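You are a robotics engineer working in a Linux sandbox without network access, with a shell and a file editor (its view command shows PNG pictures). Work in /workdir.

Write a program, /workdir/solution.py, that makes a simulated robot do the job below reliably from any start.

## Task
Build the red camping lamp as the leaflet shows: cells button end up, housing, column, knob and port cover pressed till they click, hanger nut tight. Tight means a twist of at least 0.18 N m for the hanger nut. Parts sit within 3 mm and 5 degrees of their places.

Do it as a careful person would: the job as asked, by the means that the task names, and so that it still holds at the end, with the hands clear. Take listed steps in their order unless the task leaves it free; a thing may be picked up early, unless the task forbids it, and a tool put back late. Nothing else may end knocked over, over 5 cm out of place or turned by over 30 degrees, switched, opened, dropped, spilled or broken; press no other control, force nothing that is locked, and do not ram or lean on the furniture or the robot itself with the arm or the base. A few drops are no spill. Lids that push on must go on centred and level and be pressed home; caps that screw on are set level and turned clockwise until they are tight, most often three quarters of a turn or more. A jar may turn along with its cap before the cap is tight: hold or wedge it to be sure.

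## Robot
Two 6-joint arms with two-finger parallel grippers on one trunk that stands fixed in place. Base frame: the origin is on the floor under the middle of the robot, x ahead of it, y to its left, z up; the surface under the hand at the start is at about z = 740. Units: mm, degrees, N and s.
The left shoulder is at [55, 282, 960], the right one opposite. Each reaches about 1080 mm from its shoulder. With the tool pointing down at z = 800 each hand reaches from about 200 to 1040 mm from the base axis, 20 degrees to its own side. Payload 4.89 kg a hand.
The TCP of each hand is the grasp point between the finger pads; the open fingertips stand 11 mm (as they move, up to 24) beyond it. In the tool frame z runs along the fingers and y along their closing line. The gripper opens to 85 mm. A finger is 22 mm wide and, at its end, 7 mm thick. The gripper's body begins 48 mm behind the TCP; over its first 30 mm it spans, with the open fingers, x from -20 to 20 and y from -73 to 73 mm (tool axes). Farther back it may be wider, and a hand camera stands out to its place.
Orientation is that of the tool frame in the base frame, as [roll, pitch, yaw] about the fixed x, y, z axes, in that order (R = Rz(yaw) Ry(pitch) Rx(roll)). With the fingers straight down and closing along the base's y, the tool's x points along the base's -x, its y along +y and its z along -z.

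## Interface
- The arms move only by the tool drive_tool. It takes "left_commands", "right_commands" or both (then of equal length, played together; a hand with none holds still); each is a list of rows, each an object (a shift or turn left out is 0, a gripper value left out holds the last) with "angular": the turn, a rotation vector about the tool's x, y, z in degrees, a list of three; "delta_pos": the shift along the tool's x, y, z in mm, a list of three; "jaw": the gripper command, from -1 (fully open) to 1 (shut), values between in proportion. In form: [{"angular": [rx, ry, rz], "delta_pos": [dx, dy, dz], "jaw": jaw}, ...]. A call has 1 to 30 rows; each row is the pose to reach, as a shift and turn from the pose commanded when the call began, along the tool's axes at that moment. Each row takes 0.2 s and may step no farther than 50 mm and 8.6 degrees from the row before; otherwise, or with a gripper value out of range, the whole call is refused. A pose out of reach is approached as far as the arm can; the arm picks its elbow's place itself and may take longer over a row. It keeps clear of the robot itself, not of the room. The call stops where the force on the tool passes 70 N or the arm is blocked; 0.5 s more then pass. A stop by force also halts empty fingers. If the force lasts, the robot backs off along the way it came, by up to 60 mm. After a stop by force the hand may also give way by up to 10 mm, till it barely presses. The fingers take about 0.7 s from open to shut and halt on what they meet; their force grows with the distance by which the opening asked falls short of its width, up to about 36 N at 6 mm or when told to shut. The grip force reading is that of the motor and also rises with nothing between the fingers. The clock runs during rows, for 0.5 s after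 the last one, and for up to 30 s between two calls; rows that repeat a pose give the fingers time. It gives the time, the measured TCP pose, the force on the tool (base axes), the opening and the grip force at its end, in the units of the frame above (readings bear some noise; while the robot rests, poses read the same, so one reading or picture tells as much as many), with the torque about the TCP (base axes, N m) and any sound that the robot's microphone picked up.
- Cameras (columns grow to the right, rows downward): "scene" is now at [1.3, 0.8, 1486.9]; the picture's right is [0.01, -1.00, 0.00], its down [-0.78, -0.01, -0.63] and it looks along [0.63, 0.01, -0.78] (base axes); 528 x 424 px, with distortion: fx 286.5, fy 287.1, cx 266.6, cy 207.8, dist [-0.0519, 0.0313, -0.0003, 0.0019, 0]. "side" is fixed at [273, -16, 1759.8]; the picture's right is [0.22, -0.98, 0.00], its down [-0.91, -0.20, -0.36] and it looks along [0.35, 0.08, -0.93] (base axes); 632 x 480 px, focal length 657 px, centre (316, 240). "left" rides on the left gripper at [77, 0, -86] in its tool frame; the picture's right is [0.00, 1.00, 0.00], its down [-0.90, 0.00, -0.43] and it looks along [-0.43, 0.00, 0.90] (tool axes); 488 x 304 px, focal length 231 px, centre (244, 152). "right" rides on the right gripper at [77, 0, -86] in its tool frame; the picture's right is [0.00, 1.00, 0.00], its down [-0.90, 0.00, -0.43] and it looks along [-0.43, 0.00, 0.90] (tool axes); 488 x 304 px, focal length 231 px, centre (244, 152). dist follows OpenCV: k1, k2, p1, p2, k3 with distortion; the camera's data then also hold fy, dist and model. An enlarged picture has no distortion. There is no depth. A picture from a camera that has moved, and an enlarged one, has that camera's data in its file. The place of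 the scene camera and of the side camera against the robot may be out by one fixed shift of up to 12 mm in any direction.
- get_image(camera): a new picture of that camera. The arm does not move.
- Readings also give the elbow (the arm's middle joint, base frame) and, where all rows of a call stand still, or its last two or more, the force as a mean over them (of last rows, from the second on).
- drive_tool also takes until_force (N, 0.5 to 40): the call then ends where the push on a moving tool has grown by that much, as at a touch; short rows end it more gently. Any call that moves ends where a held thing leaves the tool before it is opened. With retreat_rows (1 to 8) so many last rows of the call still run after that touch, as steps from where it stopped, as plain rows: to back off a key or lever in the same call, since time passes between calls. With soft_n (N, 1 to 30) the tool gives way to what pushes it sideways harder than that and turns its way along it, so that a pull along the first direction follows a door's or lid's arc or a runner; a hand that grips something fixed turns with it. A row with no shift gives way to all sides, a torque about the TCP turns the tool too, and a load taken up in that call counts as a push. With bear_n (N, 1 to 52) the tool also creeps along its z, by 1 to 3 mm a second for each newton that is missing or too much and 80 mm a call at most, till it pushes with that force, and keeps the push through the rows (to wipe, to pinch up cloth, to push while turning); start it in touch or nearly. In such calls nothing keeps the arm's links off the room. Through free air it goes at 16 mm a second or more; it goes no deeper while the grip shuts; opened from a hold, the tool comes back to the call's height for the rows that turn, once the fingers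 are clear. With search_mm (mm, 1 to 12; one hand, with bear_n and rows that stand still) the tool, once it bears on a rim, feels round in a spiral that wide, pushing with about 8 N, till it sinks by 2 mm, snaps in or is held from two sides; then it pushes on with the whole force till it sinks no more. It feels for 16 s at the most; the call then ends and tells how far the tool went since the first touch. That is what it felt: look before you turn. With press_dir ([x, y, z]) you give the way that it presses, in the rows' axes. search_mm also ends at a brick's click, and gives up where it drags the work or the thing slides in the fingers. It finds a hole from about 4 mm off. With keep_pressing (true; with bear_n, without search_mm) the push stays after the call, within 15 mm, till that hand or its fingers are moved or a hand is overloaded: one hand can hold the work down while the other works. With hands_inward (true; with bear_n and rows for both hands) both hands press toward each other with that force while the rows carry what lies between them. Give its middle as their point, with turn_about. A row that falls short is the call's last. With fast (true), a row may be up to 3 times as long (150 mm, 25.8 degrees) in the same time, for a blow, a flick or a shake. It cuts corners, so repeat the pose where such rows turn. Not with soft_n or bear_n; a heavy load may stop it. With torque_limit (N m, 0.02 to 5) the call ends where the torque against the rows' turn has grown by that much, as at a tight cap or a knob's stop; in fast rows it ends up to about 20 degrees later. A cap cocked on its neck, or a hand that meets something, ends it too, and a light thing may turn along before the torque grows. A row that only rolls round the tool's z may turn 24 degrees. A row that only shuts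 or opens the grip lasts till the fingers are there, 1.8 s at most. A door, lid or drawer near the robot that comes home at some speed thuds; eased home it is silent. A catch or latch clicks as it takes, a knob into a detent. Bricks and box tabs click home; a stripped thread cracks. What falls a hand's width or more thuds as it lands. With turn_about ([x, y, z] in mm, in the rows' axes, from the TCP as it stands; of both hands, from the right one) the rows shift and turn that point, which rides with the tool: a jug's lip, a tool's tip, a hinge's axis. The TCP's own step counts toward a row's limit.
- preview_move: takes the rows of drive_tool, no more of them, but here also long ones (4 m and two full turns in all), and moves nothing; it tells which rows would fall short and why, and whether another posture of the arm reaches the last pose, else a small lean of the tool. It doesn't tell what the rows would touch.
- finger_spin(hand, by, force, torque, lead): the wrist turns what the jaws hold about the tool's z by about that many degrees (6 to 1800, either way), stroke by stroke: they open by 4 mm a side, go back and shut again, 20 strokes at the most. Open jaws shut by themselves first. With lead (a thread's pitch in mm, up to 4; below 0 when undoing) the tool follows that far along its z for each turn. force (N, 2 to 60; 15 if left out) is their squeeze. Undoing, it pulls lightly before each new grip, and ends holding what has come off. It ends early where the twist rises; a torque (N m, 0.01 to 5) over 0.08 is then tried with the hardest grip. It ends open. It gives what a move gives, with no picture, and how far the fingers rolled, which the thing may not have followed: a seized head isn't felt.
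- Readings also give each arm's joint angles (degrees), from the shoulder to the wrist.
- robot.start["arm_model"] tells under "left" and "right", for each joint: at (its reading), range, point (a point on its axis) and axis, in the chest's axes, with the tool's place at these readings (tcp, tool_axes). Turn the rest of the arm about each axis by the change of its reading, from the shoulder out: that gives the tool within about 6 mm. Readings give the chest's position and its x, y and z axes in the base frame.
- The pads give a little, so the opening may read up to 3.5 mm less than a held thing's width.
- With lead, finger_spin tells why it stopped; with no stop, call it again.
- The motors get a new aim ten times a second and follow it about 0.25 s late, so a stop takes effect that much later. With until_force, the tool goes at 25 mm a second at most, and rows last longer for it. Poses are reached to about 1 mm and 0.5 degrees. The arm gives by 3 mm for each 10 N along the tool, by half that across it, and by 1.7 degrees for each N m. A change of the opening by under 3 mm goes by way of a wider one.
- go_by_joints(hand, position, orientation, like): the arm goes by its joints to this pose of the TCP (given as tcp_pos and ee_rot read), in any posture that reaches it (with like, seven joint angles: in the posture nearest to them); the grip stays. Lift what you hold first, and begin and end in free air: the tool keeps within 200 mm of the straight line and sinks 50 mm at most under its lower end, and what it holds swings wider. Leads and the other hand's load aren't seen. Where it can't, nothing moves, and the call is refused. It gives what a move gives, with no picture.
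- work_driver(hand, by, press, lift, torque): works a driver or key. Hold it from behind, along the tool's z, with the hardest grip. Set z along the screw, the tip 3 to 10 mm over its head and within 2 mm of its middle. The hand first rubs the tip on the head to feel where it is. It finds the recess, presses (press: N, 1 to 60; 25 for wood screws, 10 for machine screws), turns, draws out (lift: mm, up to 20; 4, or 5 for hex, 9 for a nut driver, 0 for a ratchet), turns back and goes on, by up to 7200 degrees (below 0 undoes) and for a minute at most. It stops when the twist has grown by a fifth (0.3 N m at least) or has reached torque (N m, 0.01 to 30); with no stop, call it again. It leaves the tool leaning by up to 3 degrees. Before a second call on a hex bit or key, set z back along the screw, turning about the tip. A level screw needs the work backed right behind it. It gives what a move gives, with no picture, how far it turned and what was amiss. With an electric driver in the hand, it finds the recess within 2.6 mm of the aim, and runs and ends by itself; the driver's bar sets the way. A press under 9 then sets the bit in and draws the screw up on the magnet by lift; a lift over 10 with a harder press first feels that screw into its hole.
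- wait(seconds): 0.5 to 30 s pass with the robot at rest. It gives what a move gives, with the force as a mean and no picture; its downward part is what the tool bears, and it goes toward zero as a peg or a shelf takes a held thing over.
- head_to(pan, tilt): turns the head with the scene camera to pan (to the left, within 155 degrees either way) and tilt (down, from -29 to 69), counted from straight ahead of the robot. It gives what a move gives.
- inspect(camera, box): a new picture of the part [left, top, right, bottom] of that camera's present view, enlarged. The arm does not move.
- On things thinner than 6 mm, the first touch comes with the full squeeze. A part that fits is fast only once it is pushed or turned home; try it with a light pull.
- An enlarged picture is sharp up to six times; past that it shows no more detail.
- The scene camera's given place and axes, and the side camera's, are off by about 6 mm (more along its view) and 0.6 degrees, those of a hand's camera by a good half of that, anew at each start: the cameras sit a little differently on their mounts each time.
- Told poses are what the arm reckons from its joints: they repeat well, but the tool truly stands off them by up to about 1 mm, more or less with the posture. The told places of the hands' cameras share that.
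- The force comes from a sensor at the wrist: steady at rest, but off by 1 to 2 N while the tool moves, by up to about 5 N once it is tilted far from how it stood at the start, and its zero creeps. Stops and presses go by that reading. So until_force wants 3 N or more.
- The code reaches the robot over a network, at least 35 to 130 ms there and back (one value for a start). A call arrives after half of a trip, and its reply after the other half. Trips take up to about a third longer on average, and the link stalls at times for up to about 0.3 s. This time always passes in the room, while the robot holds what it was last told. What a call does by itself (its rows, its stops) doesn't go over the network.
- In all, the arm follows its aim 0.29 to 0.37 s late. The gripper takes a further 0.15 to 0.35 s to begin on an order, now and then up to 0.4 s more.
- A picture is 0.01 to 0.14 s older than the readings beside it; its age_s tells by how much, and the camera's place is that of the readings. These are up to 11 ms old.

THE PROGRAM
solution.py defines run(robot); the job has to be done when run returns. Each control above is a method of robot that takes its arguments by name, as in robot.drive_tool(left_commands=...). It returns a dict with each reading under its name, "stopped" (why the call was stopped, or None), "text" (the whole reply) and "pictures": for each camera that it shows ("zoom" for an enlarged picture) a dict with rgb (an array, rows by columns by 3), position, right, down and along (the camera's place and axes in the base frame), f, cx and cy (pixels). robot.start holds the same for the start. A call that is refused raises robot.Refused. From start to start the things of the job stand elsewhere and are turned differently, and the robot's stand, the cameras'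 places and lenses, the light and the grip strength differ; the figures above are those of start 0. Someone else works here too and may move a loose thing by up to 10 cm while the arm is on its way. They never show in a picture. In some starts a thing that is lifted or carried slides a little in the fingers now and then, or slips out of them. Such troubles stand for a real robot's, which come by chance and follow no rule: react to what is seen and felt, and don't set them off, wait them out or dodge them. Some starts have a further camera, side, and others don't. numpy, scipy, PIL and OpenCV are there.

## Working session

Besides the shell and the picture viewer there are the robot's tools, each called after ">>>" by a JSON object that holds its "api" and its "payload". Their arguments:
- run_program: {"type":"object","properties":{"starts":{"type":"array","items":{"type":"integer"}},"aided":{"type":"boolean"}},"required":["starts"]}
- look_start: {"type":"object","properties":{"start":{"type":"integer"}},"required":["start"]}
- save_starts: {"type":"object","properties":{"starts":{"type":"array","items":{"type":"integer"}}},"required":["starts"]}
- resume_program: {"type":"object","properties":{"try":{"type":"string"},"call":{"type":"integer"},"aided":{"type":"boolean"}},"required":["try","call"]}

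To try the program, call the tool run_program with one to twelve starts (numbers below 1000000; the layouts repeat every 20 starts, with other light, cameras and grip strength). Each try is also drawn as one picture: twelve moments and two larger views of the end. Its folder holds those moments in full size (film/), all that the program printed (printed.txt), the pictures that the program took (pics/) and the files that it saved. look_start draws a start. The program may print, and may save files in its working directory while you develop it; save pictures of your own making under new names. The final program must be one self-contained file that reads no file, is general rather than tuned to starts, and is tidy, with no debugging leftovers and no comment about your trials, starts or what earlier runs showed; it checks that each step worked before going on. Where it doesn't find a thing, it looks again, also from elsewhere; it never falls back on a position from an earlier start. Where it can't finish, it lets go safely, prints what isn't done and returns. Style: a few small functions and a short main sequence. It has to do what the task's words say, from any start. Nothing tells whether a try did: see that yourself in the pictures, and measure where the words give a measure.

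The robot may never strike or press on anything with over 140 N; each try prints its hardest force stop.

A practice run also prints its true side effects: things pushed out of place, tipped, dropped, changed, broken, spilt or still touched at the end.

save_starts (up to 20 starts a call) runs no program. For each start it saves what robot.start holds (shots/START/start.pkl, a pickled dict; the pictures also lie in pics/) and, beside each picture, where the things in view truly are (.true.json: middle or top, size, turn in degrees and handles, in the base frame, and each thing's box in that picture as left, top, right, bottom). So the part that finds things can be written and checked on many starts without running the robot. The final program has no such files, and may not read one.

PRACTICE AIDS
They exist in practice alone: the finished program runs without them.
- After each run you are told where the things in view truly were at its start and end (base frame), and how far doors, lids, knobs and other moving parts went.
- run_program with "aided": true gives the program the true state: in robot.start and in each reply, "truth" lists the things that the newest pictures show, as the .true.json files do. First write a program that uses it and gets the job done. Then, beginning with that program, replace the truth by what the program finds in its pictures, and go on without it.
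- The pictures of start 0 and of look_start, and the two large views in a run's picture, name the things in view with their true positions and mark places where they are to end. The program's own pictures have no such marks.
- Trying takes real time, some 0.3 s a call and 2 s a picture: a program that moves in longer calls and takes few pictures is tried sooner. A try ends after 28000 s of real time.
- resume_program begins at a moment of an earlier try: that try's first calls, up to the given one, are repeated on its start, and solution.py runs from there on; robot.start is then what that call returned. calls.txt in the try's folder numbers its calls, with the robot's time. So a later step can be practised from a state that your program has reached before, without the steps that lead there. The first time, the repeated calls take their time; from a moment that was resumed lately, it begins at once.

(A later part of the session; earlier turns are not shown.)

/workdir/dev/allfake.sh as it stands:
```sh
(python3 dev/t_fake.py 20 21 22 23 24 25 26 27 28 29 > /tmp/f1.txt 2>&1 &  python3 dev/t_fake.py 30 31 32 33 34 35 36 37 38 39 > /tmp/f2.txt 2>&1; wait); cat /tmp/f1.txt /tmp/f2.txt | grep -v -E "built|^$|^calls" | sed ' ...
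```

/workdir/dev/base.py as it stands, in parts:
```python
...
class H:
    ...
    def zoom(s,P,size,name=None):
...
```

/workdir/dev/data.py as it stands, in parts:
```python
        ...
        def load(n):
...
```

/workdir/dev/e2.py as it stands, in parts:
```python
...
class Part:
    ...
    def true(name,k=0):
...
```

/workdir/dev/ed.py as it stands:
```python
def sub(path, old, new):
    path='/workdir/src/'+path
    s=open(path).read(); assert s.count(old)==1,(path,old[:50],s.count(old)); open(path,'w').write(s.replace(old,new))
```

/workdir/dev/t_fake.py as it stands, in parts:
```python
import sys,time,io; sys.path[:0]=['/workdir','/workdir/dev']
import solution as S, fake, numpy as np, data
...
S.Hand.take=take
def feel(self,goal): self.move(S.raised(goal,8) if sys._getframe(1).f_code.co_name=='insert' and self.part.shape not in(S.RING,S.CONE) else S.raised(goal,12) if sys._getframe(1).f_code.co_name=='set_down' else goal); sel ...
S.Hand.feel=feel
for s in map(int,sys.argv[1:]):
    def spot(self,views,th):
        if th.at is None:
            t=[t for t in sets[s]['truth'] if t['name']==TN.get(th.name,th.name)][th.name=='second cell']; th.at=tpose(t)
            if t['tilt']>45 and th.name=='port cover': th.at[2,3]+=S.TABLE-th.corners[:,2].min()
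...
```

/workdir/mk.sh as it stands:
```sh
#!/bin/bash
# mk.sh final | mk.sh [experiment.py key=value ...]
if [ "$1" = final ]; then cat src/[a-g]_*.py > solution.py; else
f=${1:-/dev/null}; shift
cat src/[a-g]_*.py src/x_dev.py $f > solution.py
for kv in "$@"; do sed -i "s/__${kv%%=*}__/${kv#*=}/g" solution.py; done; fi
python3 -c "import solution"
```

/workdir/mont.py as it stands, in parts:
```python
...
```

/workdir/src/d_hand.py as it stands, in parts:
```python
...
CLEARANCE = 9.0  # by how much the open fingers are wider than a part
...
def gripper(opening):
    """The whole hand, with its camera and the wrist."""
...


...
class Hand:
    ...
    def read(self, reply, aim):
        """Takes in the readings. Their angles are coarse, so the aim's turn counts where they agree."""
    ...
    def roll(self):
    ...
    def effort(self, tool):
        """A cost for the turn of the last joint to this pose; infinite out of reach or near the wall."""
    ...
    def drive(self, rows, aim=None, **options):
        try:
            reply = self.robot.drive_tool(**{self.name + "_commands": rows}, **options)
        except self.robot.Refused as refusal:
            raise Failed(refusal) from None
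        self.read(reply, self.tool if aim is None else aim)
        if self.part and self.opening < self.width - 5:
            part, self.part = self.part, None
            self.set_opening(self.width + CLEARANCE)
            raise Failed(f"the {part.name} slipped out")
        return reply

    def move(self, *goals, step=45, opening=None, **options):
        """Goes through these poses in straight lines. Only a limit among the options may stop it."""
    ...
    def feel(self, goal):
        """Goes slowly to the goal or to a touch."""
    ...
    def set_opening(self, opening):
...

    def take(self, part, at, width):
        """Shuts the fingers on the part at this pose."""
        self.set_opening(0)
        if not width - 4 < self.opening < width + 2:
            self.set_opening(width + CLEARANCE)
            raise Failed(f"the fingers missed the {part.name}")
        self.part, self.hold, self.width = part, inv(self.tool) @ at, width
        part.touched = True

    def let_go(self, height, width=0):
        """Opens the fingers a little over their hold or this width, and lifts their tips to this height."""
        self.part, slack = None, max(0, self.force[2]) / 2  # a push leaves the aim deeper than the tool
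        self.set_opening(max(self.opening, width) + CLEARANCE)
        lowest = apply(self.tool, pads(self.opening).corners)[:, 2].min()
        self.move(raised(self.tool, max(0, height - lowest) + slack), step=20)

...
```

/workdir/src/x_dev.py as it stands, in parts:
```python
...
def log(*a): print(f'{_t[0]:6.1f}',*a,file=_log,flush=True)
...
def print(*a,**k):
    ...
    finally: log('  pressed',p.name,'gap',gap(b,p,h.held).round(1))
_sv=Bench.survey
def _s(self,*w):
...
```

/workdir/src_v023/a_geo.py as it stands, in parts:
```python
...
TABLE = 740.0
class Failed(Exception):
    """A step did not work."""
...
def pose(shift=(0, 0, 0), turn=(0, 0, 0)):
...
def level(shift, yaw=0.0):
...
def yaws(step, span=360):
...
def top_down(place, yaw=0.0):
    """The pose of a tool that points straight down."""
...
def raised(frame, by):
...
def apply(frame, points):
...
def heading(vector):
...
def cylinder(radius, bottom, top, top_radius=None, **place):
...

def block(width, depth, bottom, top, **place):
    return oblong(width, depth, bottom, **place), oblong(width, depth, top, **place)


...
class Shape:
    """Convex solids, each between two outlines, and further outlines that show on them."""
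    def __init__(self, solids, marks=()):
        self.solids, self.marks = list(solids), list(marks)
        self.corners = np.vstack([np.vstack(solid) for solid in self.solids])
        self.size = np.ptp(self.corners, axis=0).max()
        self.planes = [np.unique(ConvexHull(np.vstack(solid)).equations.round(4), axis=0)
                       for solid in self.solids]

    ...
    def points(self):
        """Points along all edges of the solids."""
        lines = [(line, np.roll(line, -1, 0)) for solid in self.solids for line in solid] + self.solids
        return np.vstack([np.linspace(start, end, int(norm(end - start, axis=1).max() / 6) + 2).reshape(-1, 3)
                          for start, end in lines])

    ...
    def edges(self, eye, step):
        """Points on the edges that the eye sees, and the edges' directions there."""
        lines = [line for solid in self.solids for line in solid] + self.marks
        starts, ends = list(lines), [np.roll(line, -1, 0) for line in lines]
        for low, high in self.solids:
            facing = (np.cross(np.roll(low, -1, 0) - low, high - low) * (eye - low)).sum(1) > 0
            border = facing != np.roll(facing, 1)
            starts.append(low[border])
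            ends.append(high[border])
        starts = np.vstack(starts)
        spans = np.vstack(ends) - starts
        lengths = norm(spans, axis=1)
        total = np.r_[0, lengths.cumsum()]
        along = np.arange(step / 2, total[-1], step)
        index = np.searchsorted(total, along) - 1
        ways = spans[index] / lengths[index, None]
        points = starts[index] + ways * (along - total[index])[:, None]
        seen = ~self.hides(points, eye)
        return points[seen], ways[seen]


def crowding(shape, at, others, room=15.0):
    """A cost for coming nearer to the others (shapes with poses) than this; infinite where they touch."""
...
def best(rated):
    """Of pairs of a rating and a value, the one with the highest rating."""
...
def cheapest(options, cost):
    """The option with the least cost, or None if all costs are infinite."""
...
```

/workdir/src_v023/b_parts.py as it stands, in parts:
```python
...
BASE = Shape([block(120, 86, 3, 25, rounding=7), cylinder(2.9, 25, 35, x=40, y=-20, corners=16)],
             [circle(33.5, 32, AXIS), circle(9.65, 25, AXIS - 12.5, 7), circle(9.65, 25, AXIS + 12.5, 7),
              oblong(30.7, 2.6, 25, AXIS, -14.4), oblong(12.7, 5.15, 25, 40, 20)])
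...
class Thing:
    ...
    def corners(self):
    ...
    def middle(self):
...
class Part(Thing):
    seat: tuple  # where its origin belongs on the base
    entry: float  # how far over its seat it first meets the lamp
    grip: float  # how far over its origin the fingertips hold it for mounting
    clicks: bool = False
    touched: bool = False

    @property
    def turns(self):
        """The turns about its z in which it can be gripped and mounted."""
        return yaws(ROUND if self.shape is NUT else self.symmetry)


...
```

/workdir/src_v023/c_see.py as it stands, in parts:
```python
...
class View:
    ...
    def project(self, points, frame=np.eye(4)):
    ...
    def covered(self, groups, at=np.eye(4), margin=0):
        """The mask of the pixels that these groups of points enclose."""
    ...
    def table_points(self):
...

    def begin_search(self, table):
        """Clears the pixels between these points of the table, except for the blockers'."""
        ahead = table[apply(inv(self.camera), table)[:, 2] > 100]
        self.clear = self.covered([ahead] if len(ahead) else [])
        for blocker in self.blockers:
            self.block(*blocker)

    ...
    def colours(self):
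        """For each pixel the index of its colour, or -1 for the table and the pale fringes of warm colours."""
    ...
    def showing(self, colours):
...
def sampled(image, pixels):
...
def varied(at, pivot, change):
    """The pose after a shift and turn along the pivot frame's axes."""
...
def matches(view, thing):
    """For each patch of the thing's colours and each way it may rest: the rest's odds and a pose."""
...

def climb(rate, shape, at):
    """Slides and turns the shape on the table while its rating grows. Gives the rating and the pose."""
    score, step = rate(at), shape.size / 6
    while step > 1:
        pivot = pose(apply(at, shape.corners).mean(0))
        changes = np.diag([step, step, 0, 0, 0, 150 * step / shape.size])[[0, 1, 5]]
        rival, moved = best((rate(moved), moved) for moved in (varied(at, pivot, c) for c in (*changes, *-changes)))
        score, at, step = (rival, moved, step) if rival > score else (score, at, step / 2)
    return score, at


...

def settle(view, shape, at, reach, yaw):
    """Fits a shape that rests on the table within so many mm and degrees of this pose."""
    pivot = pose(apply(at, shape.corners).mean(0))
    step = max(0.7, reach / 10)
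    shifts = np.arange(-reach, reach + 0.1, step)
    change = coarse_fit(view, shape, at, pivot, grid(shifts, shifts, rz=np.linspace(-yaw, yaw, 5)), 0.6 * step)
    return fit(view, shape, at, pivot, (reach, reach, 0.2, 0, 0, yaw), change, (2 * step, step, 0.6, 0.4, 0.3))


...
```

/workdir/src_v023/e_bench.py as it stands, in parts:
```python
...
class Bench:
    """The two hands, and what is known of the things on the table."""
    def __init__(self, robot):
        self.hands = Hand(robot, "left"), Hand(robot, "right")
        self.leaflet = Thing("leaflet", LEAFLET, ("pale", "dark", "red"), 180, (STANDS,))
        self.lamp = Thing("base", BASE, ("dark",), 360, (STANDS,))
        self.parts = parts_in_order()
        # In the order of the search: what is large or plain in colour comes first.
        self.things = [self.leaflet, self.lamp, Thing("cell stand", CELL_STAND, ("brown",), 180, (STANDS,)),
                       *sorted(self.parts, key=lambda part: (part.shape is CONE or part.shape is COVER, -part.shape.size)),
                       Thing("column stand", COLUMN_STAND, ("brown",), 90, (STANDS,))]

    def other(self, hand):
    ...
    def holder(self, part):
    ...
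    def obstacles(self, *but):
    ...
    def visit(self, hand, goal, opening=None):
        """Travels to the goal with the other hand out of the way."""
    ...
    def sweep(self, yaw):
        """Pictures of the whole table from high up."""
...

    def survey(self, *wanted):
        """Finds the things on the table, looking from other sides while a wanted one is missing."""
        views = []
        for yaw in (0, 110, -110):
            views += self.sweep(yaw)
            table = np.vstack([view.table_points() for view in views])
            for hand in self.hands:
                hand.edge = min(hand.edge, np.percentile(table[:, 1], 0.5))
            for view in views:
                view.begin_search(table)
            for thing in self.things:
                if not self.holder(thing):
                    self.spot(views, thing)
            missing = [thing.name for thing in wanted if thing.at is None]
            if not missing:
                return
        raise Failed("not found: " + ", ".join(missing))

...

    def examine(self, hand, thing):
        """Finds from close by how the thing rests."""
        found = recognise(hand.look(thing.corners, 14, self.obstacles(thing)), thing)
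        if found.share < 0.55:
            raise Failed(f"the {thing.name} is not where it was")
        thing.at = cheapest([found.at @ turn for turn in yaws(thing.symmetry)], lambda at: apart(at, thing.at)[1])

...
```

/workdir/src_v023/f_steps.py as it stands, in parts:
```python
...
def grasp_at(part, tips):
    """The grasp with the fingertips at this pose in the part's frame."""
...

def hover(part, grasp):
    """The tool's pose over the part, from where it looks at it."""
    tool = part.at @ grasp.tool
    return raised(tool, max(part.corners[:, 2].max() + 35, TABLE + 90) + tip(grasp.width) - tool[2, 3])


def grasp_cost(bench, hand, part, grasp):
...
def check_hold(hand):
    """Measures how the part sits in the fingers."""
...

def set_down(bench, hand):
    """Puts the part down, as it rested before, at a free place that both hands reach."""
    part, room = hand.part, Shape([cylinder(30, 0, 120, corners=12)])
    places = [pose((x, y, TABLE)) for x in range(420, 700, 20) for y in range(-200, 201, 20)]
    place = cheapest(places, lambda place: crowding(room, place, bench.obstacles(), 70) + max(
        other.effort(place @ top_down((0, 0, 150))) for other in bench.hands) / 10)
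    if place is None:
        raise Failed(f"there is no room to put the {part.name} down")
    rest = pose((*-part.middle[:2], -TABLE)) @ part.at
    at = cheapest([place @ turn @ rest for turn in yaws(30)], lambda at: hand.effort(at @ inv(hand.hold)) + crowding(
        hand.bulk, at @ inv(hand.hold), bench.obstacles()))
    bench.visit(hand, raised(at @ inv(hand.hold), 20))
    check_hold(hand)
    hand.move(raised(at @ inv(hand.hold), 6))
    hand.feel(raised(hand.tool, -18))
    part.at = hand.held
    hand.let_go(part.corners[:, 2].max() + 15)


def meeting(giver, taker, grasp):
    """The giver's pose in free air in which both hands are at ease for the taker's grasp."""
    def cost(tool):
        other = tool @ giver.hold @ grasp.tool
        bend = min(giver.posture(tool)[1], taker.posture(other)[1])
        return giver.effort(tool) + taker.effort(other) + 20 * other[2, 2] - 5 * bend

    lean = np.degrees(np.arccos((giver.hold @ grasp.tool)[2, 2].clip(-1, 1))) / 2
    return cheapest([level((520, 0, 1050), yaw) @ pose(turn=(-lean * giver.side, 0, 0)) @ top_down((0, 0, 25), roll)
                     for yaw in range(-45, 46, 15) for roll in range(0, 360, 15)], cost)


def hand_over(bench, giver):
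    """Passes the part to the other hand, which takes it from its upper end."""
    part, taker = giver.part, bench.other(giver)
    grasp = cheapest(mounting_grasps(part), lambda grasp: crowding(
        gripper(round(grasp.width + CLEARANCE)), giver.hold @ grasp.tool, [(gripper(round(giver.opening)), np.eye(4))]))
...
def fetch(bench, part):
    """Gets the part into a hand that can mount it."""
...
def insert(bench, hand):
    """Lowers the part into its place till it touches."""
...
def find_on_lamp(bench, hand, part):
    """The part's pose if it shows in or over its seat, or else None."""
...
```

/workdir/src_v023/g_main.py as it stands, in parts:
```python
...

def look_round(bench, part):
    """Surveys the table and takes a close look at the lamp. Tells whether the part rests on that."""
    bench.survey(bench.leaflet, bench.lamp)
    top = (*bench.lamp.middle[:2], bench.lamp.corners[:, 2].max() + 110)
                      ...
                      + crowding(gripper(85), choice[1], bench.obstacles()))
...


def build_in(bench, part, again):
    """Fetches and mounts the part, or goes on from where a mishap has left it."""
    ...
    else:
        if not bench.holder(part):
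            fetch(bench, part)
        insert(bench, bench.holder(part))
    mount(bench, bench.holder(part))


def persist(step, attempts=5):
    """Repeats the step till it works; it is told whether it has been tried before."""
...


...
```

>>> {"api": "run_program", "payload": {"starts": [26,27,31,32], "aided": true}}

```text
start 26: the program ran to its end; ended at 1188 s after 572 calls; force stops 0; side effects: none; picture: runs/026_start26/film.png
truly, at the start (base frame, mm): lamp base middle [660.0, -35.0, 758.0], turned -90.0 degrees; green cell middle [734.0, 245.0, 773.0], turned -125.0 degrees; green cell middle [685.0, 62.0, 773.0], turned 38.0 degrees; circuit board middle [780.0, 118.0, 744.0], turned 153.0 degrees; cooling ring middle [617.0, -287.0, 746.0], turned 47.0 degrees; reflector cone middle [881.0, -328.0, 749.0], turned 7.0 degrees; white diffuser middle [768.0, -59.0, 777.0], turned 111.0 degrees; red hood middle [783.0, -196.0, 746.0], turned 54.0 degrees; red housing middle [851.0, 351.0, 772.0], turned -103.0 degrees; yellow knob middle [577.0, 59.0, 748.0], turned -10.0 degrees; port cover middle [731.0, 15.0, 748.0], turned -170.0 degrees; light column middle [664.0, -170.0, 799.0], turned -111.0 degrees; hanger nut middle [758.0, -415.0, 759.0], turned -108.0 degrees; column stand middle [664.0, -170.0, 748.0], turned -111.0 degrees; cell stand middle [655.0, 195.0, 751.0], turned -90.0 degrees
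truly, at the end (base frame, mm): lamp base middle [660.0, -35.0, 758.0], turned -90.0 degrees; green cell middle [653.0, -70.0, 775.0], turned 45.0 degrees; green cell middle [667.0, -5.0, 779.0], turned 48.0 degrees; circuit board middle [799.0, 114.0, 744.0], turned 68.0 degrees; cooling ring middle [617.0, -287.0, 746.0], turned 47.0 degrees; reflector cone middle [881.0, -328.0, 749.0], turned 7.0 degrees; white diffuser middle [768.0, -59.0, 777.0], turned 111.0 degrees; red hood middle [783.0, -196.0, 746.0], turned 54.0 degrees; red housing middle [851.0, 351.0, 772.0], turned -103.0 degrees; yellow knob middle [577.0, 59.0, 748.0], turned -10.0 degrees; port cover middle [731.0, 15.0, 748.0], turned -170.0 degrees; light column middle [664.0, -170.0, 799.0], turned -111.0 degrees; hanger nut middle [758.0, -415.0, 759.0], turned -108.0 degrees; cell stand middle [655.0, 195.0, 751.0], turned -90.0 degrees; column stand middle [664.0, -170.0, 748.0], turned -111.0 degrees
DROP first cell from 135 off 21 [([-234.0, 167.0, 8.0], 'tilt', 90, 'foot', -3), ([-98.0, 24.0, 32.0], 'tilt', 0, 'foot', 0)]
Mishap: dropped.
DROP second cell from 135 off 4 [([34.0, -7.0, 34.0], 'tilt', 90, 'foot', 22), ([-31.0, 7.0, 38.0], 'tilt', 0, 'foot', 6)]
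Mishap: dropped.
Mishap: not found: second cell.
Mishap: not found: second cell.
Mishap: not found: second cell.
Mishap: not found: second cell.
Not mounted: second cell, board, port cover, knob, housing, column, ring, cone, diffuser, hood, nut

start 27: the program ran to its end; ended at 389 s after 203 calls; force stops 0; side effects: none; picture: runs/026_start27/film.png
truly, at the start (base frame, mm): lamp base middle [582.0, -44.0, 758.0], turned -1.0 degrees; green cell middle [640.0, 354.0, 773.0], turned 119.0 degrees; green cell middle [640.0, -129.0, 773.0], turned 89.0 degrees; circuit board middle [733.0, -42.0, 744.0], turned 56.0 degrees; cooling ring middle [681.0, -529.0, 746.0], turned -158.0 degrees; reflector cone middle [439.0, -368.0, 749.0], turned 177.0 degrees; white diffuser middle [455.0, -466.0, 777.0], turned -99.0 degrees; red hood middle [796.0, -347.0, 746.0], turned -108.0 degrees; red housing middle [769.0, 250.0, 772.0], turned 117.0 degrees; yellow knob middle [555.0, -187.0, 748.0], turned -35.0 degrees; port cover middle [678.0, -70.0, 748.0], turned 18.0 degrees; light column middle [635.0, -232.0, 799.0], turned -112.0 degrees; hanger nut middle [665.0, -304.0, 759.0], turned -72.0 degrees; cell stand middle [605.0, 145.0, 751.0], turned -90.0 degrees; column stand middle [635.0, -232.0, 748.0], turned -112.0 degrees; leaflet middle [891.0, -47.0, 873.0], turned -87.0 degrees
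truly, at the end (base frame, mm): lamp base middle [582.0, -44.0, 758.0], turned -1.0 degrees; green cell middle [447.0, -112.0, 749.0], turned 60.0 degrees; green cell middle [544.0, -45.0, 779.0], turned -83.0 degrees; circuit board middle [733.0, -42.0, 744.0], turned 56.0 degrees; cooling ring middle [681.0, -529.0, 746.0], turned -158.0 degrees; reflector cone middle [439.0, -368.0, 749.0], turned 177.0 degrees; white diffuser middle [455.0, -466.0, 777.0], turned -99.0 degrees; red hood middle [796.0, -347.0, 746.0], turned -108.0 degrees; red housing middle [769.0, 250.0, 772.0], turned 117.0 degrees; yellow knob middle [555.0, -187.0, 748.0], turned -35.0 degrees; port cover middle [678.0, -70.0, 748.0], turned 18.0 degrees; light column middle [635.0, -232.0, 799.0], turned -112.0 degrees; hanger nut middle [665.0, -304.0, 759.0], turned -72.0 degrees; column stand middle [635.0, -232.0, 748.0], turned -112.0 degrees; cell stand middle [605.0, 145.0, 751.0], turned -90.0 degrees
DROP first cell from 135 off 1 [([53.0, 399.0, 33.0], 'tilt', 0, 'foot', 0), ([-35.0, 11.0, 39.0], 'tilt', 101, 'foot', 21)]
Mishap: dropped.
Mishap: the first cell didn't go home.
Mishap: the first cell doesn't show in the hand.
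Mishap: the first cell didn't go home.
Mishap: the first cell doesn't show in the hand.
Not mounted: first cell, second cell, board, port cover, knob, housing, column, ring, cone, diffuser, hood, nut

start 31: the program ran to its end; ended at 337 s after 186 calls; force stops 0; side effects: ln cell a is still touched; picture: runs/026_start31/film.png
truly, at the start (base frame, mm): lamp base middle [683.0, 12.0, 758.0], turned 8.0 degrees; green cell middle [646.0, 400.0, 773.0], turned -112.0 degrees; green cell middle [721.0, 128.0, 773.0], turned 83.0 degrees; circuit board middle [749.0, 229.0, 744.0], turned 2.0 degrees; cooling ring middle [555.0, -78.0, 746.0], turned -98.0 degrees; reflector cone middle [662.0, -262.0, 749.0], turned 96.0 degrees; white diffuser middle [750.0, -204.0, 777.0], turned -65.0 degrees; red hood middle [556.0, -364.0, 746.0], turned 173.0 degrees; red housing middle [717.0, 466.0, 772.0], turned 178.0 degrees; yellow knob middle [745.0, -123.0, 748.0], turned 154.0 degrees; port cover middle [791.0, 344.0, 748.0], turned 143.0 degrees; light column middle [655.0, -143.0, 799.0], turned -109.0 degrees; hanger nut middle [707.0, -364.0, 759.0], turned 149.0 degrees; cell stand middle [655.0, 245.0, 751.0], turned -90.0 degrees; column stand middle [655.0, -143.0, 748.0], turned -109.0 degrees
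truly, at the end (base frame, mm): lamp base middle [683.0, 12.0, 758.0], turned 8.0 degrees; green cell middle [436.0, -36.0, 827.0], turned -169.0 degrees; green cell middle [662.0, 20.0, 799.0], turned 91.0 degrees; circuit board middle [749.0, 229.0, 744.0], turned 2.0 degrees; cooling ring middle [555.0, -78.0, 746.0], turned -98.0 degrees; reflector cone middle [662.0, -262.0, 749.0], turned 96.0 degrees; white diffuser middle [750.0, -204.0, 777.0], turned -65.0 degrees; red hood middle [556.0, -364.0, 746.0], turned 173.0 degrees; red housing middle [717.0, 466.0, 772.0], turned 178.0 degrees; yellow knob middle [745.0, -123.0, 748.0], turned 154.0 degrees; port cover middle [791.0, 344.0, 748.0], turned 143.0 degrees; light column middle [655.0, -143.0, 799.0], turned -109.0 degrees; hanger nut middle [707.0, -364.0, 759.0], turned 149.0 degrees; column stand middle [655.0, -143.0, 748.0], turned -109.0 degrees; cell stand middle [655.0, 245.0, 751.0], turned -90.0 degrees
DROP first cell from 136 off 12 [([18.0, 389.0, 32.0], 'tilt', 0, 'foot', 0), ([-19.0, 10.0, 58.0], 'tilt', 0, 'foot', 26)]
Mishap: dropped.
Mishap: the first cell doesn't show in the hand.
Mishap: the first cell doesn't show in the hand.
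Mishap: the first cell doesn't show in the hand.
Mishap: the first cell doesn't show in the hand.
Not mounted: first cell, second cell, board, port cover, knob, housing, column, ring, cone, diffuser, hood, nut
Mishap: the first cell doesn't show in the hand.
Mishap: the first cell doesn't show in the hand.

start 32: the program ran to its end; ended at 347 s after 196 calls; force stops 0; side effects: none; picture: runs/026_start32/film.png
truly, at the start (base frame, mm): lamp base middle [546.0, -99.0, 758.0], turned -46.0 degrees; green cell middle [692.0, 79.0, 773.0], turned 101.0 degrees; green cell middle [531.0, 34.0, 773.0], turned -120.0 degrees; circuit board middle [696.0, 141.0, 744.0], turned -135.0 degrees; cooling ring middle [454.0, -235.0, 746.0], turned -144.0 degrees; reflector cone middle [689.0, -158.0, 749.0], turned -164.0 degrees; white diffuser middle [580.0, -441.0, 777.0], turned -13.0 degrees; red hood middle [678.0, -354.0, 746.0], turned -46.0 degrees; red housing middle [752.0, 252.0, 772.0], turned -158.0 degrees; yellow knob middle [654.0, -92.0, 748.0], turned 175.0 degrees; port cover middle [660.0, 28.0, 748.0], turned 175.0 degrees; light column middle [594.0, -256.0, 799.0], turned -120.0 degrees; hanger nut middle [710.0, -494.0, 759.0], turned -112.0 degrees; column stand middle [594.0, -256.0, 748.0], turned -120.0 degrees; cell stand middle [605.0, 145.0, 751.0], turned -90.0 degrees; leaflet middle [847.0, -70.0, 873.0], turned -91.0 degrees
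truly, at the end (base frame, mm): lamp base middle [546.0, -99.0, 758.0], turned -46.0 degrees; green cell middle [547.0, -90.0, 778.0], turned 49.0 degrees; green cell middle [460.0, 40.0, 773.0], turned -113.0 degrees; circuit board middle [696.0, 141.0, 744.0], turned -135.0 degrees; cooling ring middle [454.0, -235.0, 746.0], turned -144.0 degrees; reflector cone middle [689.0, -158.0, 749.0], turned -164.0 degrees; white diffuser middle [580.0, -441.0, 777.0], turned -13.0 degrees; red hood middle [678.0, -354.0, 746.0], turned -46.0 degrees; red housing middle [752.0, 252.0, 772.0], turned -158.0 degrees; yellow knob middle [654.0, -92.0, 748.0], turned 175.0 degrees; port cover middle [660.0, 28.0, 748.0], turned 175.0 degrees; light column middle [594.0, -256.0, 799.0], turned -120.0 degrees; hanger nut middle [710.0, -494.0, 759.0], turned -112.0 degrees; column stand middle [594.0, -256.0, 748.0], turned -120.0 degrees; cell stand middle [605.0, 145.0, 751.0], turned -90.0 degrees
DROP first cell from 135 off 17 [([-7.0, 7.0, 38.0], 'tilt', 79, 'foot', 19), ([-105.0, 82.0, 33.0], 'tilt', 0, 'foot', 0)]
Mishap: dropped.
Mishap: the first cell didn't go home.
Mishap: the first cell doesn't show in the hand.
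Mishap: the first cell doesn't show in the hand.
Mishap: the first cell doesn't show in the hand.
Not mounted: first cell, second cell, board, port cover, knob, housing, column, ring, cone, diffuser, hood, nut
```

```bash
cd /workdir; python3 mont.py 3 .8 runs/026_start*/v*drop*.jpg runs/026_start31/$(ls runs/026_start31 | grep check_hold | sed -n 2p); grep -A14 "DROP" runs/026_start31/log.txt | cut -c1-180; python3 -c "
import json; print([t for t in json.load(open('shots/13/pics/000_scene.true.json'))['things'] if t['name'] in('port cover','circuit board')])"
```

```text
  72.7 >>> DROP first cell from 136 off 12 [([18.0, 389.0, 32.0], 'tilt', 0, 'foot', 0), ([-19.0, 10.0, 58.0], 'tilt', 0, 'foot', 26)]
  72.7 >>> Mishap: dropped.
  87.7       l move {} [ 758.5  129.4 1040.2] err [-1.5 -0.6  0.2] roll -12 F [ 0.  -0.6 -0.5] Mz 0.01 w 85.2 
  95.2       l move {} [ 401.3  430.4 1001.9] err [1.3 0.4 1.9] roll 25 F [ 0.6 -0.4  0. ] Mz 0.01 w 85.2 
 108.8   survey leafl[941 -60] base[680  11] stand[653 244] colum[ 654 -144] diffu[ 750 -204] housi[716 466] cell[644 401] cellNone hood[ 555 -365] board[747 227]! nut[ 706 -365] r
 128.4       r move {} [ 399.5 -429.5  998.3] err [-0.5  0.5 -1.7] roll -25 F [ 0.   1.1 -0.5] Mz 0.01 w 85.2 
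 132.2       l move {} [678.3  10.3 882.6] err [-1.6 -0.6 -2.4] roll 22 F [1.  0.5 0.5] Mz 0.01 w 85.2 
 132.2    recognise base [682.38  12.38 741.09] [0. 0. 8.] off [2.5 1.5 1.1] 0.8 278
 132.2    fit find_on_lamp change [-0.76  0.68 18.49] [ 1.3  1.5 -0.1] share 0.21 -190
 132.2   plan first cell left None w 18.3 d 16.3 lean 0 cost -1.1 at [644. 401. 772.]
 136.9       l move {} [645.7 401.  864.2] err [1.6 0.4 1.2] roll 3 F [ 0.8 -0.5  0.5] Mz 0.01 w 27.3 
 136.9    recognise first cell [646.76 400.18 740.01] [0. 0. 0.] off [ 2.7 -0.4  0. ] 0.9 223
 141.2       l move {'until_force': 4} [646.9 400.3 812.2] err [0.1 0.1 0.4] roll -4 F [0.7 0.  0.1] Mz 0.0 w 27.3 
 142.6       l set_opening {} [646.9 400.3 812.2]  roll -4 F [ 0.6 -0.4  0.1] Mz 0.01 w 18.0 
 147.7       l move {} [649.6  14.5 948.9] err [-1.8 -0.6  0.7] roll -2 F [ 0.  -0.2 -0.6] Mz 0.01 w 18.0 
[{'name': 'circuit board', 'centre': [605.0, 307.0, 744.0], 'size': [30.0, 10.0, 56.0], 'yaw': 80.0, 'tilt': 84, 'foot_top_z': [736.0, 752.0], 'box': [212, 178, 225, 190]}, {'name': 'port cover', 'centre': [620.0, 162.0, 746.0], 'size': [18.0, 12.0, 17.0], 'yaw': 85.0, 'tilt': 90, 'foot_top_z': [740.0, 752.0]}]
```

View /workdir/pics/a.png

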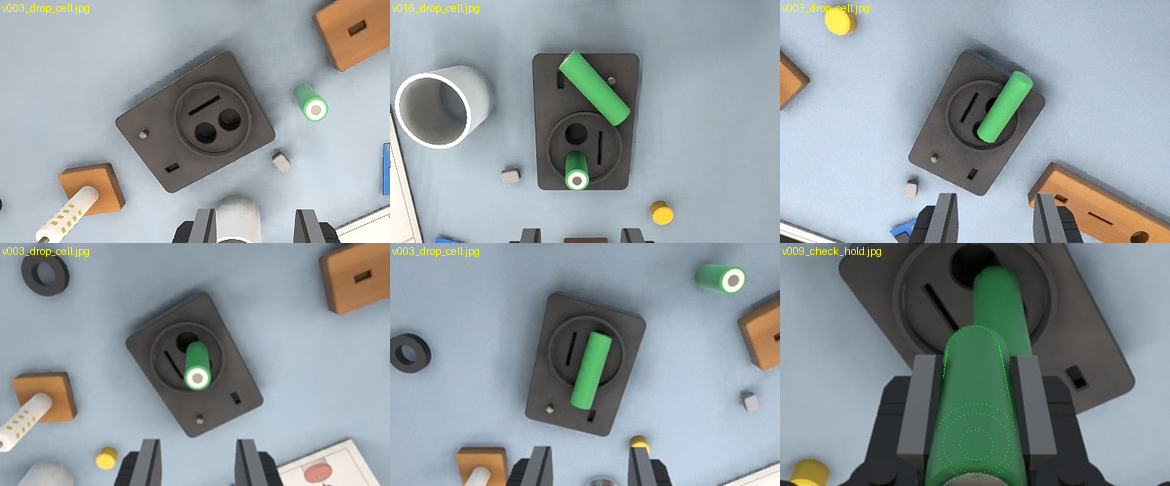

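```bash
cd /workdir && cat > /tmp/e.py <<'EOF'
import sys; sys.path.insert(0,'/workdir/dev')
from ed import sub
def between(path,a,b=None):
    s=open('/workdir/src/'+path).read(); i=s.index(a); return s[i:s.index(b,i)] if b else s[i:]
# geometry
sub('a_geo.py','''        """Points along all edges of the solids."""
        lines = [(line, np.roll(line, -1, 0)) for solid in self.solids for line in solid] + self.solids
''','''        """Points along all edges."""
        lines = [(line, np.roll(line, -1, 0)) for line in self.outlines] + self.solids
''')
sub('a_geo.py','''        self.corners = np.vstack([np.vstack(solid) for solid in self.solids])
''','''        self.outlines = [line for solid in self.solids for line in solid] + self.marks
        self.corners = np.vstack([np.vstack(solid) for solid in self.solids])
''')
sub('a_geo.py','''        lines = [line for solid in self.solids for line in solid] + self.marks
        starts, ends = list(lines), [np.roll(line, -1, 0) for line in lines]
''','''        starts, ends = list(self.outlines), [np.roll(line, -1, 0) for line in self.outlines]
''')
sub('b_parts.py','''    touched: bool = False
''','''    touched: bool = False
    astray: bool = False  # it has fallen on or against something
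''')
# seeing
sub('c_see.py',between('c_see.py','    def begin_search','    def block'),'''    def begin_search(self, table, blockers=()):
        """Clears the pixels between these points of the table, except for the blockers'."""
        ahead = table[apply(inv(self.camera), table)[:, 2] > 100]
        self.clear = self.covered([ahead] if len(ahead) else [])
        for blocker in (*self.blockers, *blockers):
            self.block(*blocker)

''')
sub('c_see.py',between('c_see.py','def climb','def settle'),'''def climb(rate, shape, at, axes):
    """Shifts and turns the shape along these of the six axes while its rating grows. Gives the rating and the pose."""
    score, step = rate(at), shape.size / 6
    while step > 1:
        pivot = pose(apply(at, shape.corners).mean(0))
        changes = np.diag([step] * 3 + [150 * step / shape.size] * 3)[axes]
        rival, moved = best((rate(moved), moved) for moved in (varied(at, pivot, c) for c in (*changes, *-changes)))
        score, at, step = (rival, moved, step) if rival > score else (score, at, step / 2)
    return score, at


def find(views, thing):
    """The pose on the table in which the thing fits its colours in all views best, or None, after its rating."""
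    rate = partial(likeness, views, [view.showing(thing.colours) for view in views], thing.shape)
    guesses = sorted((match for view in views for match in matches(view, thing)),
                     key=lambda match: -match[0] * rate(match[1]))
    climbed = [(odds, *climb(rate, thing.shape, at, [0, 1, 5])) for odds, at in guesses[:4]]
    return best([(0.2, None)] + [(odds * score, at) for odds, score, at in climbed])


def find_astray(views, part, table):
    """The same at any height and turn, round the point over the table that most views show in the part's colour."""
    masks = [view.showing(part.colours[:1]) for view in views]
    low, high = table.min(0), table.max(0)
    points = np.moveaxis(np.mgrid[low[0]:high[0]:6, low[1]:high[1]:6, TABLE + 6:TABLE + 200:6], 0, -1)
    points = points.reshape(len(points), -1, 3)
    votes = sum(sampled(np.pad(cv2.GaussianBlur(mask.astype(np.float32), (0, 0), part.shape.size / 10), 1),
                        view.project(points) + 1) for view, mask in zip(views, masks))
    place, centred = points.reshape(-1, 3)[votes.argmax()], pose(-part.shape.corners.mean(0))
    rate = partial(likeness, views, masks, part.shape)
    turns = Rotation.create_group("I").as_rotvec(degrees=True)
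    guesses = sorted((pose(place, turn) @ centred for turn in turns), key=rate)
    return best(climb(rate, part.shape, at, range(6)) for at in guesses[-4:])


''')
# hand
sub('d_hand.py',between('d_hand.py','    def take','    def let_go'),'''    def take(self, part, at, width):
        """Shuts the fingers on the part at this pose."""
        self.set_opening(0)
        if self.opening < 1 or abs(self.opening + 1 - width) > 3 and not part.astray:
            self.set_opening(width + CLEARANCE)
            raise Failed(f"the fingers missed the {part.name}")
        self.part, self.hold, self.width = part, inv(self.tool) @ at, self.opening
        part.touched, part.astray = True, False

''')
sub('d_hand.py','self.opening < self.width - 5:','self.opening < max(self.width - 5, 0.7):')
# bench
sub('e_bench.py','''        # In the order of the search: what is large or plain in colour comes first.
''','''        # In the order of the search: what is large or plain in colour comes first, and the first cell after its twin.
''')
sub('e_bench.py','*sorted(self.parts, key','*sorted(self.parts[::-1], key')
sub('e_bench.py',between('e_bench.py','    def survey','    def examine'),'''    def survey(self, views, part):
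        """Finds the things in these pictures of the table. If the part has been handled, it may have gone astray."""
        table = np.vstack([view.table_points() for view in views])
        for hand in self.hands:
            hand.edge = min(hand.edge, np.percentile(table[:, 1], 0.5))
        for view in views:
            view.begin_search(table)
        scores = {thing: self.spot(views, thing) for thing in self.things if not self.holder(thing)}
        part.astray = False
        if part.touched and scores.get(part, 1) < 0.7 and self.lamp.at is not None:
            for view in views:
                view.begin_search(table, self.alike(part))
            score, at = find_astray(views, part, table)
            if score > scores[part] + 0.1:
                part.at, part.astray = at, True

    def spot(self, views, thing):
        """Finds the thing, and keeps others from being sought in its place. Gives its rating."""
        score, thing.at = find(views, thing)
        if thing.at is not None:
            for view in views:
                view.block(thing.shape, thing.at)
        return score

    def alike(self, part):
        """The shapes and poses of the other things and the lamp's pieces that show the part's colour."""
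        pieces = [(BASE, self.lamp.at, ("dark",))] + [(piece.shape, self.lamp.at @ pose(piece.seat), piece.colours)
                                                      for piece in self.parts if piece not in self.things]
        loose = [(thing.shape, thing.at, thing.colours) for thing in self.things if thing not in (part, self.lamp)]
        return [(shape, at) for shape, at, colours in pieces + loose if at is not None and part.colours[0] in colours]

''')
# steps
sub('f_steps.py','def hover(part, grasp):','''def rescuing_grasps(part):
    """At several points along the axis of a part that has gone astray."""
    length, top = part.shape.corners[:, 2].max(), part.corners[:, 2].max()
    spots = apply(part.at, [(0, 0, z) for z in np.linspace(4, length - 4, int(length / 15) + 2)])
    turns = yaws(15 if abs(part.at[2, 2]) > 0.95 else 90)
    places = [level((x, y, max(z + rise, top - 28)), heading(part.at[:, 2])) @ turn @ pose(turn=(0, 180 + lean, 0))
              for (x, y, z), rise, turn, lean in product(spots, (-2, 2), turns, (0, -20, 20))]
    return [grasp_at(part, inv(part.at) @ place) for place in places]


def hover(part, grasp):''')
sub('f_steps.py',between('f_steps.py','def set_down','def meeting'),'''def set_down(bench, hand):
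    """Puts the part down, as it is held, at a free place that both hands reach."""
    part, room = hand.part, Shape([cylinder(30, 0, 120, corners=12)])
    places = [pose((x, y, TABLE)) for x in range(420, 700, 20) for y in range(-200, 201, 20)]
    place = cheapest(places, lambda place: crowding(room, place, bench.obstacles(), 70) + max(
        other.effort(place @ top_down((0, 0, 150))) for other in bench.hands) / 10)
    part.at, shape = hand.held, hand.bulk
    rest = pose((*-part.middle[:2], 25 - apply(hand.tool, shape.corners)[:, 2].min())) @ hand.tool
    tool = cheapest([] if place is None else [place @ turn @ rest for turn in yaws(30)],
                    lambda tool: hand.effort(tool) + crowding(shape, raised(tool, -25), bench.obstacles()))
    if tool is None:
        raise Failed(f"there is no room to put the {part.name} down")
    bench.visit(hand, tool)
    with suppress(Failed):
        check_hold(hand)
    hand.feel(raised(hand.tool, -60))
    part.at = hand.held
    hand.let_go(part.corners[:, 2].max() + 15)


def rescue(bench, part):
    """Lifts a part off what it has fallen on, gripping it as deep as the fingers get, and puts it on the table."""
    plan = cheapest(product(bench.hands, rescuing_grasps(part)), lambda plan: grasp_cost(bench, plan[0], part, plan[1]))
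    if plan is None:
        raise Failed(f"no hand can get at the {part.name}")
    hand, grasp = plan
    bench.visit(hand, hover(part, grasp), grasp.width + CLEARANCE)
    hand.feel(raised(part.at @ grasp.tool, -8))
    hand.move(raised(hand.tool, 1.5))
    hand.take(part, part.at, grasp.width)
    hand.move(raised(hand.tool, 25), step=10)
    set_down(bench, hand)


''')
sub('g_main.py',between('g_main.py','def look_round','def build_in'),'''def look_at_lamp(bench, part):
    """Takes a close look at the lamp. Gives the part's pose if it is in or over its seat."""
    top = (*bench.lamp.middle[:2], bench.lamp.corners[:, 2].max() + 110)
    poses = [(hand, top_down(top, yaw)) for hand in bench.hands if not hand.part for yaw in (0, 45, -45)]
    choice = cheapest(poses, lambda choice: choice[0].effort(choice[1]) - top[1] * choice[0].side / 300
                      + crowding(gripper(85), choice[1], bench.obstacles()))
    if choice:
        bench.visit(*choice, 85)
        bench.examine(choice[0], bench.lamp)
        if part.touched and not bench.holder(part):
            return find_on_lamp(bench, choice[0], part)


def look_round(bench, part):
    """Surveys the table, from other sides too while the part is missing. Tells whether it is in or over its seat."""
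    views = []
    for yaw in (0, 110, -110):
        views += bench.sweep(yaw)
        bench.survey(views, part)
        if bench.leaflet.at is not None and bench.lamp.at is not None:
            at = look_at_lamp(bench, part)
            if at is not None:
                part.at, part.astray = at, False
            if part.at is not None:
                return at is not None
    raise Failed(f"the leaflet, the lamp or the {part.name} isn't found")


''')
sub('g_main.py','''        if not bench.holder(part):
            fetch(bench, part)
''','''        if part.astray:
            rescue(bench, part)
        if bench.holder(part):
            try:
                check_hold(bench.holder(part))
            except Failed:
                set_down(bench, bench.holder(part))
        if not bench.holder(part):
            fetch(bench, part)
''')
sub('g_main.py','attempts=5','attempts=8')
sub('x_dev.py',between('x_dev.py','_sv=Bench.survey','_cal='),'''_sv=Bench.survey; _sn=[0]
def _s(self,views,part):
    if part.touched:
        import pickle; _sn[0]+=1
        pickle.dump(dict(views=[(dict(rgb=v.rgb.astype(np.uint8),f=v.focal,cx=v.centre[0]+.5,cy=v.centre[1]+.5),v.camera,[(s.solids,a) for s,a in v.blockers]) for v in views],part=part.name,held=bool(self.holder(part)),
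            truth=globals().get('_truth')),open(f'survey{_sn[0]:02d}.pkl','wb'))
    _sv(self,views,part)
    log('  survey',_sn[0],' '.join(f"{t.name.split()[-1][:5]}{'None' if t.at is None else t.middle[:2].round().astype(int)}"+('' if t.at is None or t.at[2,2]>.7 else '!') for t in self.things))
    if part.astray: log('  astray',part.name,apply(inv(self.lamp.at),part.middle).round(),'tilt',np.degrees(np.arccos(part.at[2,2])).round())
Bench.survey=_s
_fa=find_astray
def find_astray(v,p,t):
    r=_fa(v,p,t); log('   find_astray',round(r[0],2),'middle',apply(r[1],p.shape.corners).mean(0).round()); return r
''')
EOF
python3 /tmp/e.py && sed -i 's/^        tr={}$/        tr={}; globals()["_truth"]=tr/' dev/e8.py && ./mk.sh dev/e8.py MOD=1 OFF=0 && cat > dev/t_old.py <<'EOF'
# rebuild the survey after the first drop from a run's pictures and try the stray search
import sys,json,re,glob,time; sys.path[:0]=['/workdir']
import solution as S, numpy as np, cv2
print(open(glob.glob('/workdir/runs/026_start27/pics/*zoom.json')[5]).read())
EOF
python3 dev/t_old.py; grep calibrate runs/026_start27/log.txt
```

```text
{"position": [323.8, -429.9, 1086.3], "right": [0.002, 1.0, 0.0033], "down": [0.9037, -0.0032, 0.4282], "along": [0.4282, 0.0021, -0.9037], "f": 374.6, "cx": 241.6, "cy": 57.6, "age_s": 0.106}
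   3.1    calibrate left [ 0.63  1.79 -1.24] [ 0.1 -0.1  0. ]
   6.2    calibrate right [-0.2  -1.05 -2.98] [ 0.1 -0.3 -0.2]
```

```bash
cd /workdir && ./mk.sh dev/e8.py MOD=1 OFF=0 && sed -i 's/    def spot(self,views,th):/    def spot(self,views,th):\n        spot0(self,views,th); return 1\n    def spot0(self,views,th):/' dev/t_fake.py && ./mk.sh && bash dev/allfake.sh; ./mk.sh dev/e8.py MOD=1 OFF=0
```

```text
== 20| nut right set_down w 28.1 d 7.9 lean 20 cost 1.8
 21
 22| port cover right set_down w 18.0 d 8.1 lean 20 cost 1.8
 23
 24| ring right set_down w 36.0 d 8.8 lean 10 cost -0.9
 25|Mishap: no hand can get at the board.|Mishap: no hand can get at the board.|Mishap: no hand can get at the board.|Mishap: no hand can get at the board.|Mishap: no hand can get at the board.|Mishap: no hand can get at the board.|Mishap: no hand can get at the board.|Mishap: no hand can get at the board.|Not mounted: board, port cover, knob, housing, column, ring, cone, diffuser, hood, nut| board right set_down w 30.0 d 5.1 lean 20 cost 6.2
 26
 27
 28|Mishap: no hand can get at the board.|Mishap: no hand can get at the board.|Mishap: no hand can get at the board.|Mishap: no hand can get at the board.|Mishap: no hand can get at the board.|Mishap: no hand can get at the board.|Mishap: no hand can get at the board.|Mishap: no hand can get at the board.|Not mounted: board, port cover, knob, housing, column, ring, cone, diffuser, hood, nut| board left set_down w 30.0 d 4.2 lean 20 cost 5.2
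 29| diffuser right set_down w 51.9 d 22.6 lean 10 cost -0.8
 30| diffuser right set_down w 52.0 d 23.1 lean 10 cost -0.8
 31
 32
 33|Mishap: no hand can get at the board.|Mishap: no hand can get at the board.|Mishap: no hand can get at the board.|Mishap: no hand can get at the board.|Mishap: no hand can get at the board.|Mishap: no hand can get at the board.|Mishap: no hand can get at the board.|Mishap: no hand can get at the board.|Not mounted: board, port cover, knob, housing, column, ring, cone, diffuser, hood, nut| board left set_down w 30.0 d 4.2 lean 20 cost 5.8
 34| board left hand_over w 30.0 d 4.1 lean 0 cost 6.0| port cover right hand_over w 4.4 d 6.5 lean 0 cost 1.0
 35| hood right set_down w 57.9 d 6.0 lean 10 cost -0.2
 36|Mishap: no hand can get at the board.|Mishap: no hand can get at the board.|Mishap: no hand can get at the board.|Mishap: no hand can get at the board.|Mishap: no hand can get at the board.|Mishap: no hand can get at the board.|Mishap: no hand can get at the board.|Mishap: no hand can get at the board.|Not mounted: board, port cover, knob, housing, column, ring, cone, diffuser, hood, nut| board left set_down w 14.0 d 3.6 lean 10 cost 4.1
 37| ring right set_down w 36.0 d 8.7 lean 10 cost -0.6
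 38| second cell left set_down w 18.3 d 16.3 lean 0 cost -0.1| housing left set_down w 57.9 d 23.0 lean 0 cost -1.2
 39|
```

```bash
cd /workdir && cat > /tmp/e.py <<'EOF'
import sys; sys.path.insert(0,'/workdir/dev')
from ed import sub
sub('f_steps.py','''    part.at = hand.held
    hand.let_go(part.corners[:, 2].max() + 15)
''','''    part.at = raised(hand.held, TABLE - apply(hand.held, part.shape.corners)[:, 2].min())
    hand.let_go(part.corners[:, 2].max() + 15)
''')
EOF
python3 /tmp/e.py; sed -i 's/S.raised(goal,12) if/S.raised(goal,35) if/' dev/t_fake.py; ./mk.sh && python3 dev/t_fake.py 25 28 33 36 | cut -c1-120; ./mk.sh dev/e8.py MOD=1 OFF=0
```

```text
== 25
The lamp is built.
  70.9   plan board right set_down w 30.0 d 5.1 lean 20 cost 6.2 at [762.  -5. 746.]
 257.5   plan diffuser right set_down w 51.9 d 22.6 lean 10 cost -0.6 at [ 645. -455.  777.]
calls 206 t 347 cpu 12
== 28
The lamp is built.
  70.1   plan board left set_down w 30.0 d 4.2 lean 20 cost 5.2 at [911. 269. 746.]
calls 194 t 310 cpu 12
== 33
The lamp is built.
  70.5   plan board left set_down w 30.0 d 4.2 lean 20 cost 5.8 at [606. 306. 746.]
 114.5   plan port cover left hand_over w 11.8 d 7.0 lean 0 cost 0.9 at [620. 162. 746.]
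calls 199 t 320 cpu 10
== 36
The lamp is built.
  71.1   plan board left set_down w 14.0 d 3.6 lean 10 cost 4.1 at [858. 174. 746.]
 123.8   plan port cover left set_down w 12.0 d 8.2 lean 10 cost 1.2 at [893.  30. 748.]
 226.3   plan ring right set_down w 36.0 d 8.7 lean 10 cost 0.6 at [926. -42. 746.]
 278.9   plan diffuser right set_down w 51.9 d 22.6 lean 10 cost -0.9 at [ 686. -441.  777.]
calls 221 t 366 cpu 9
```

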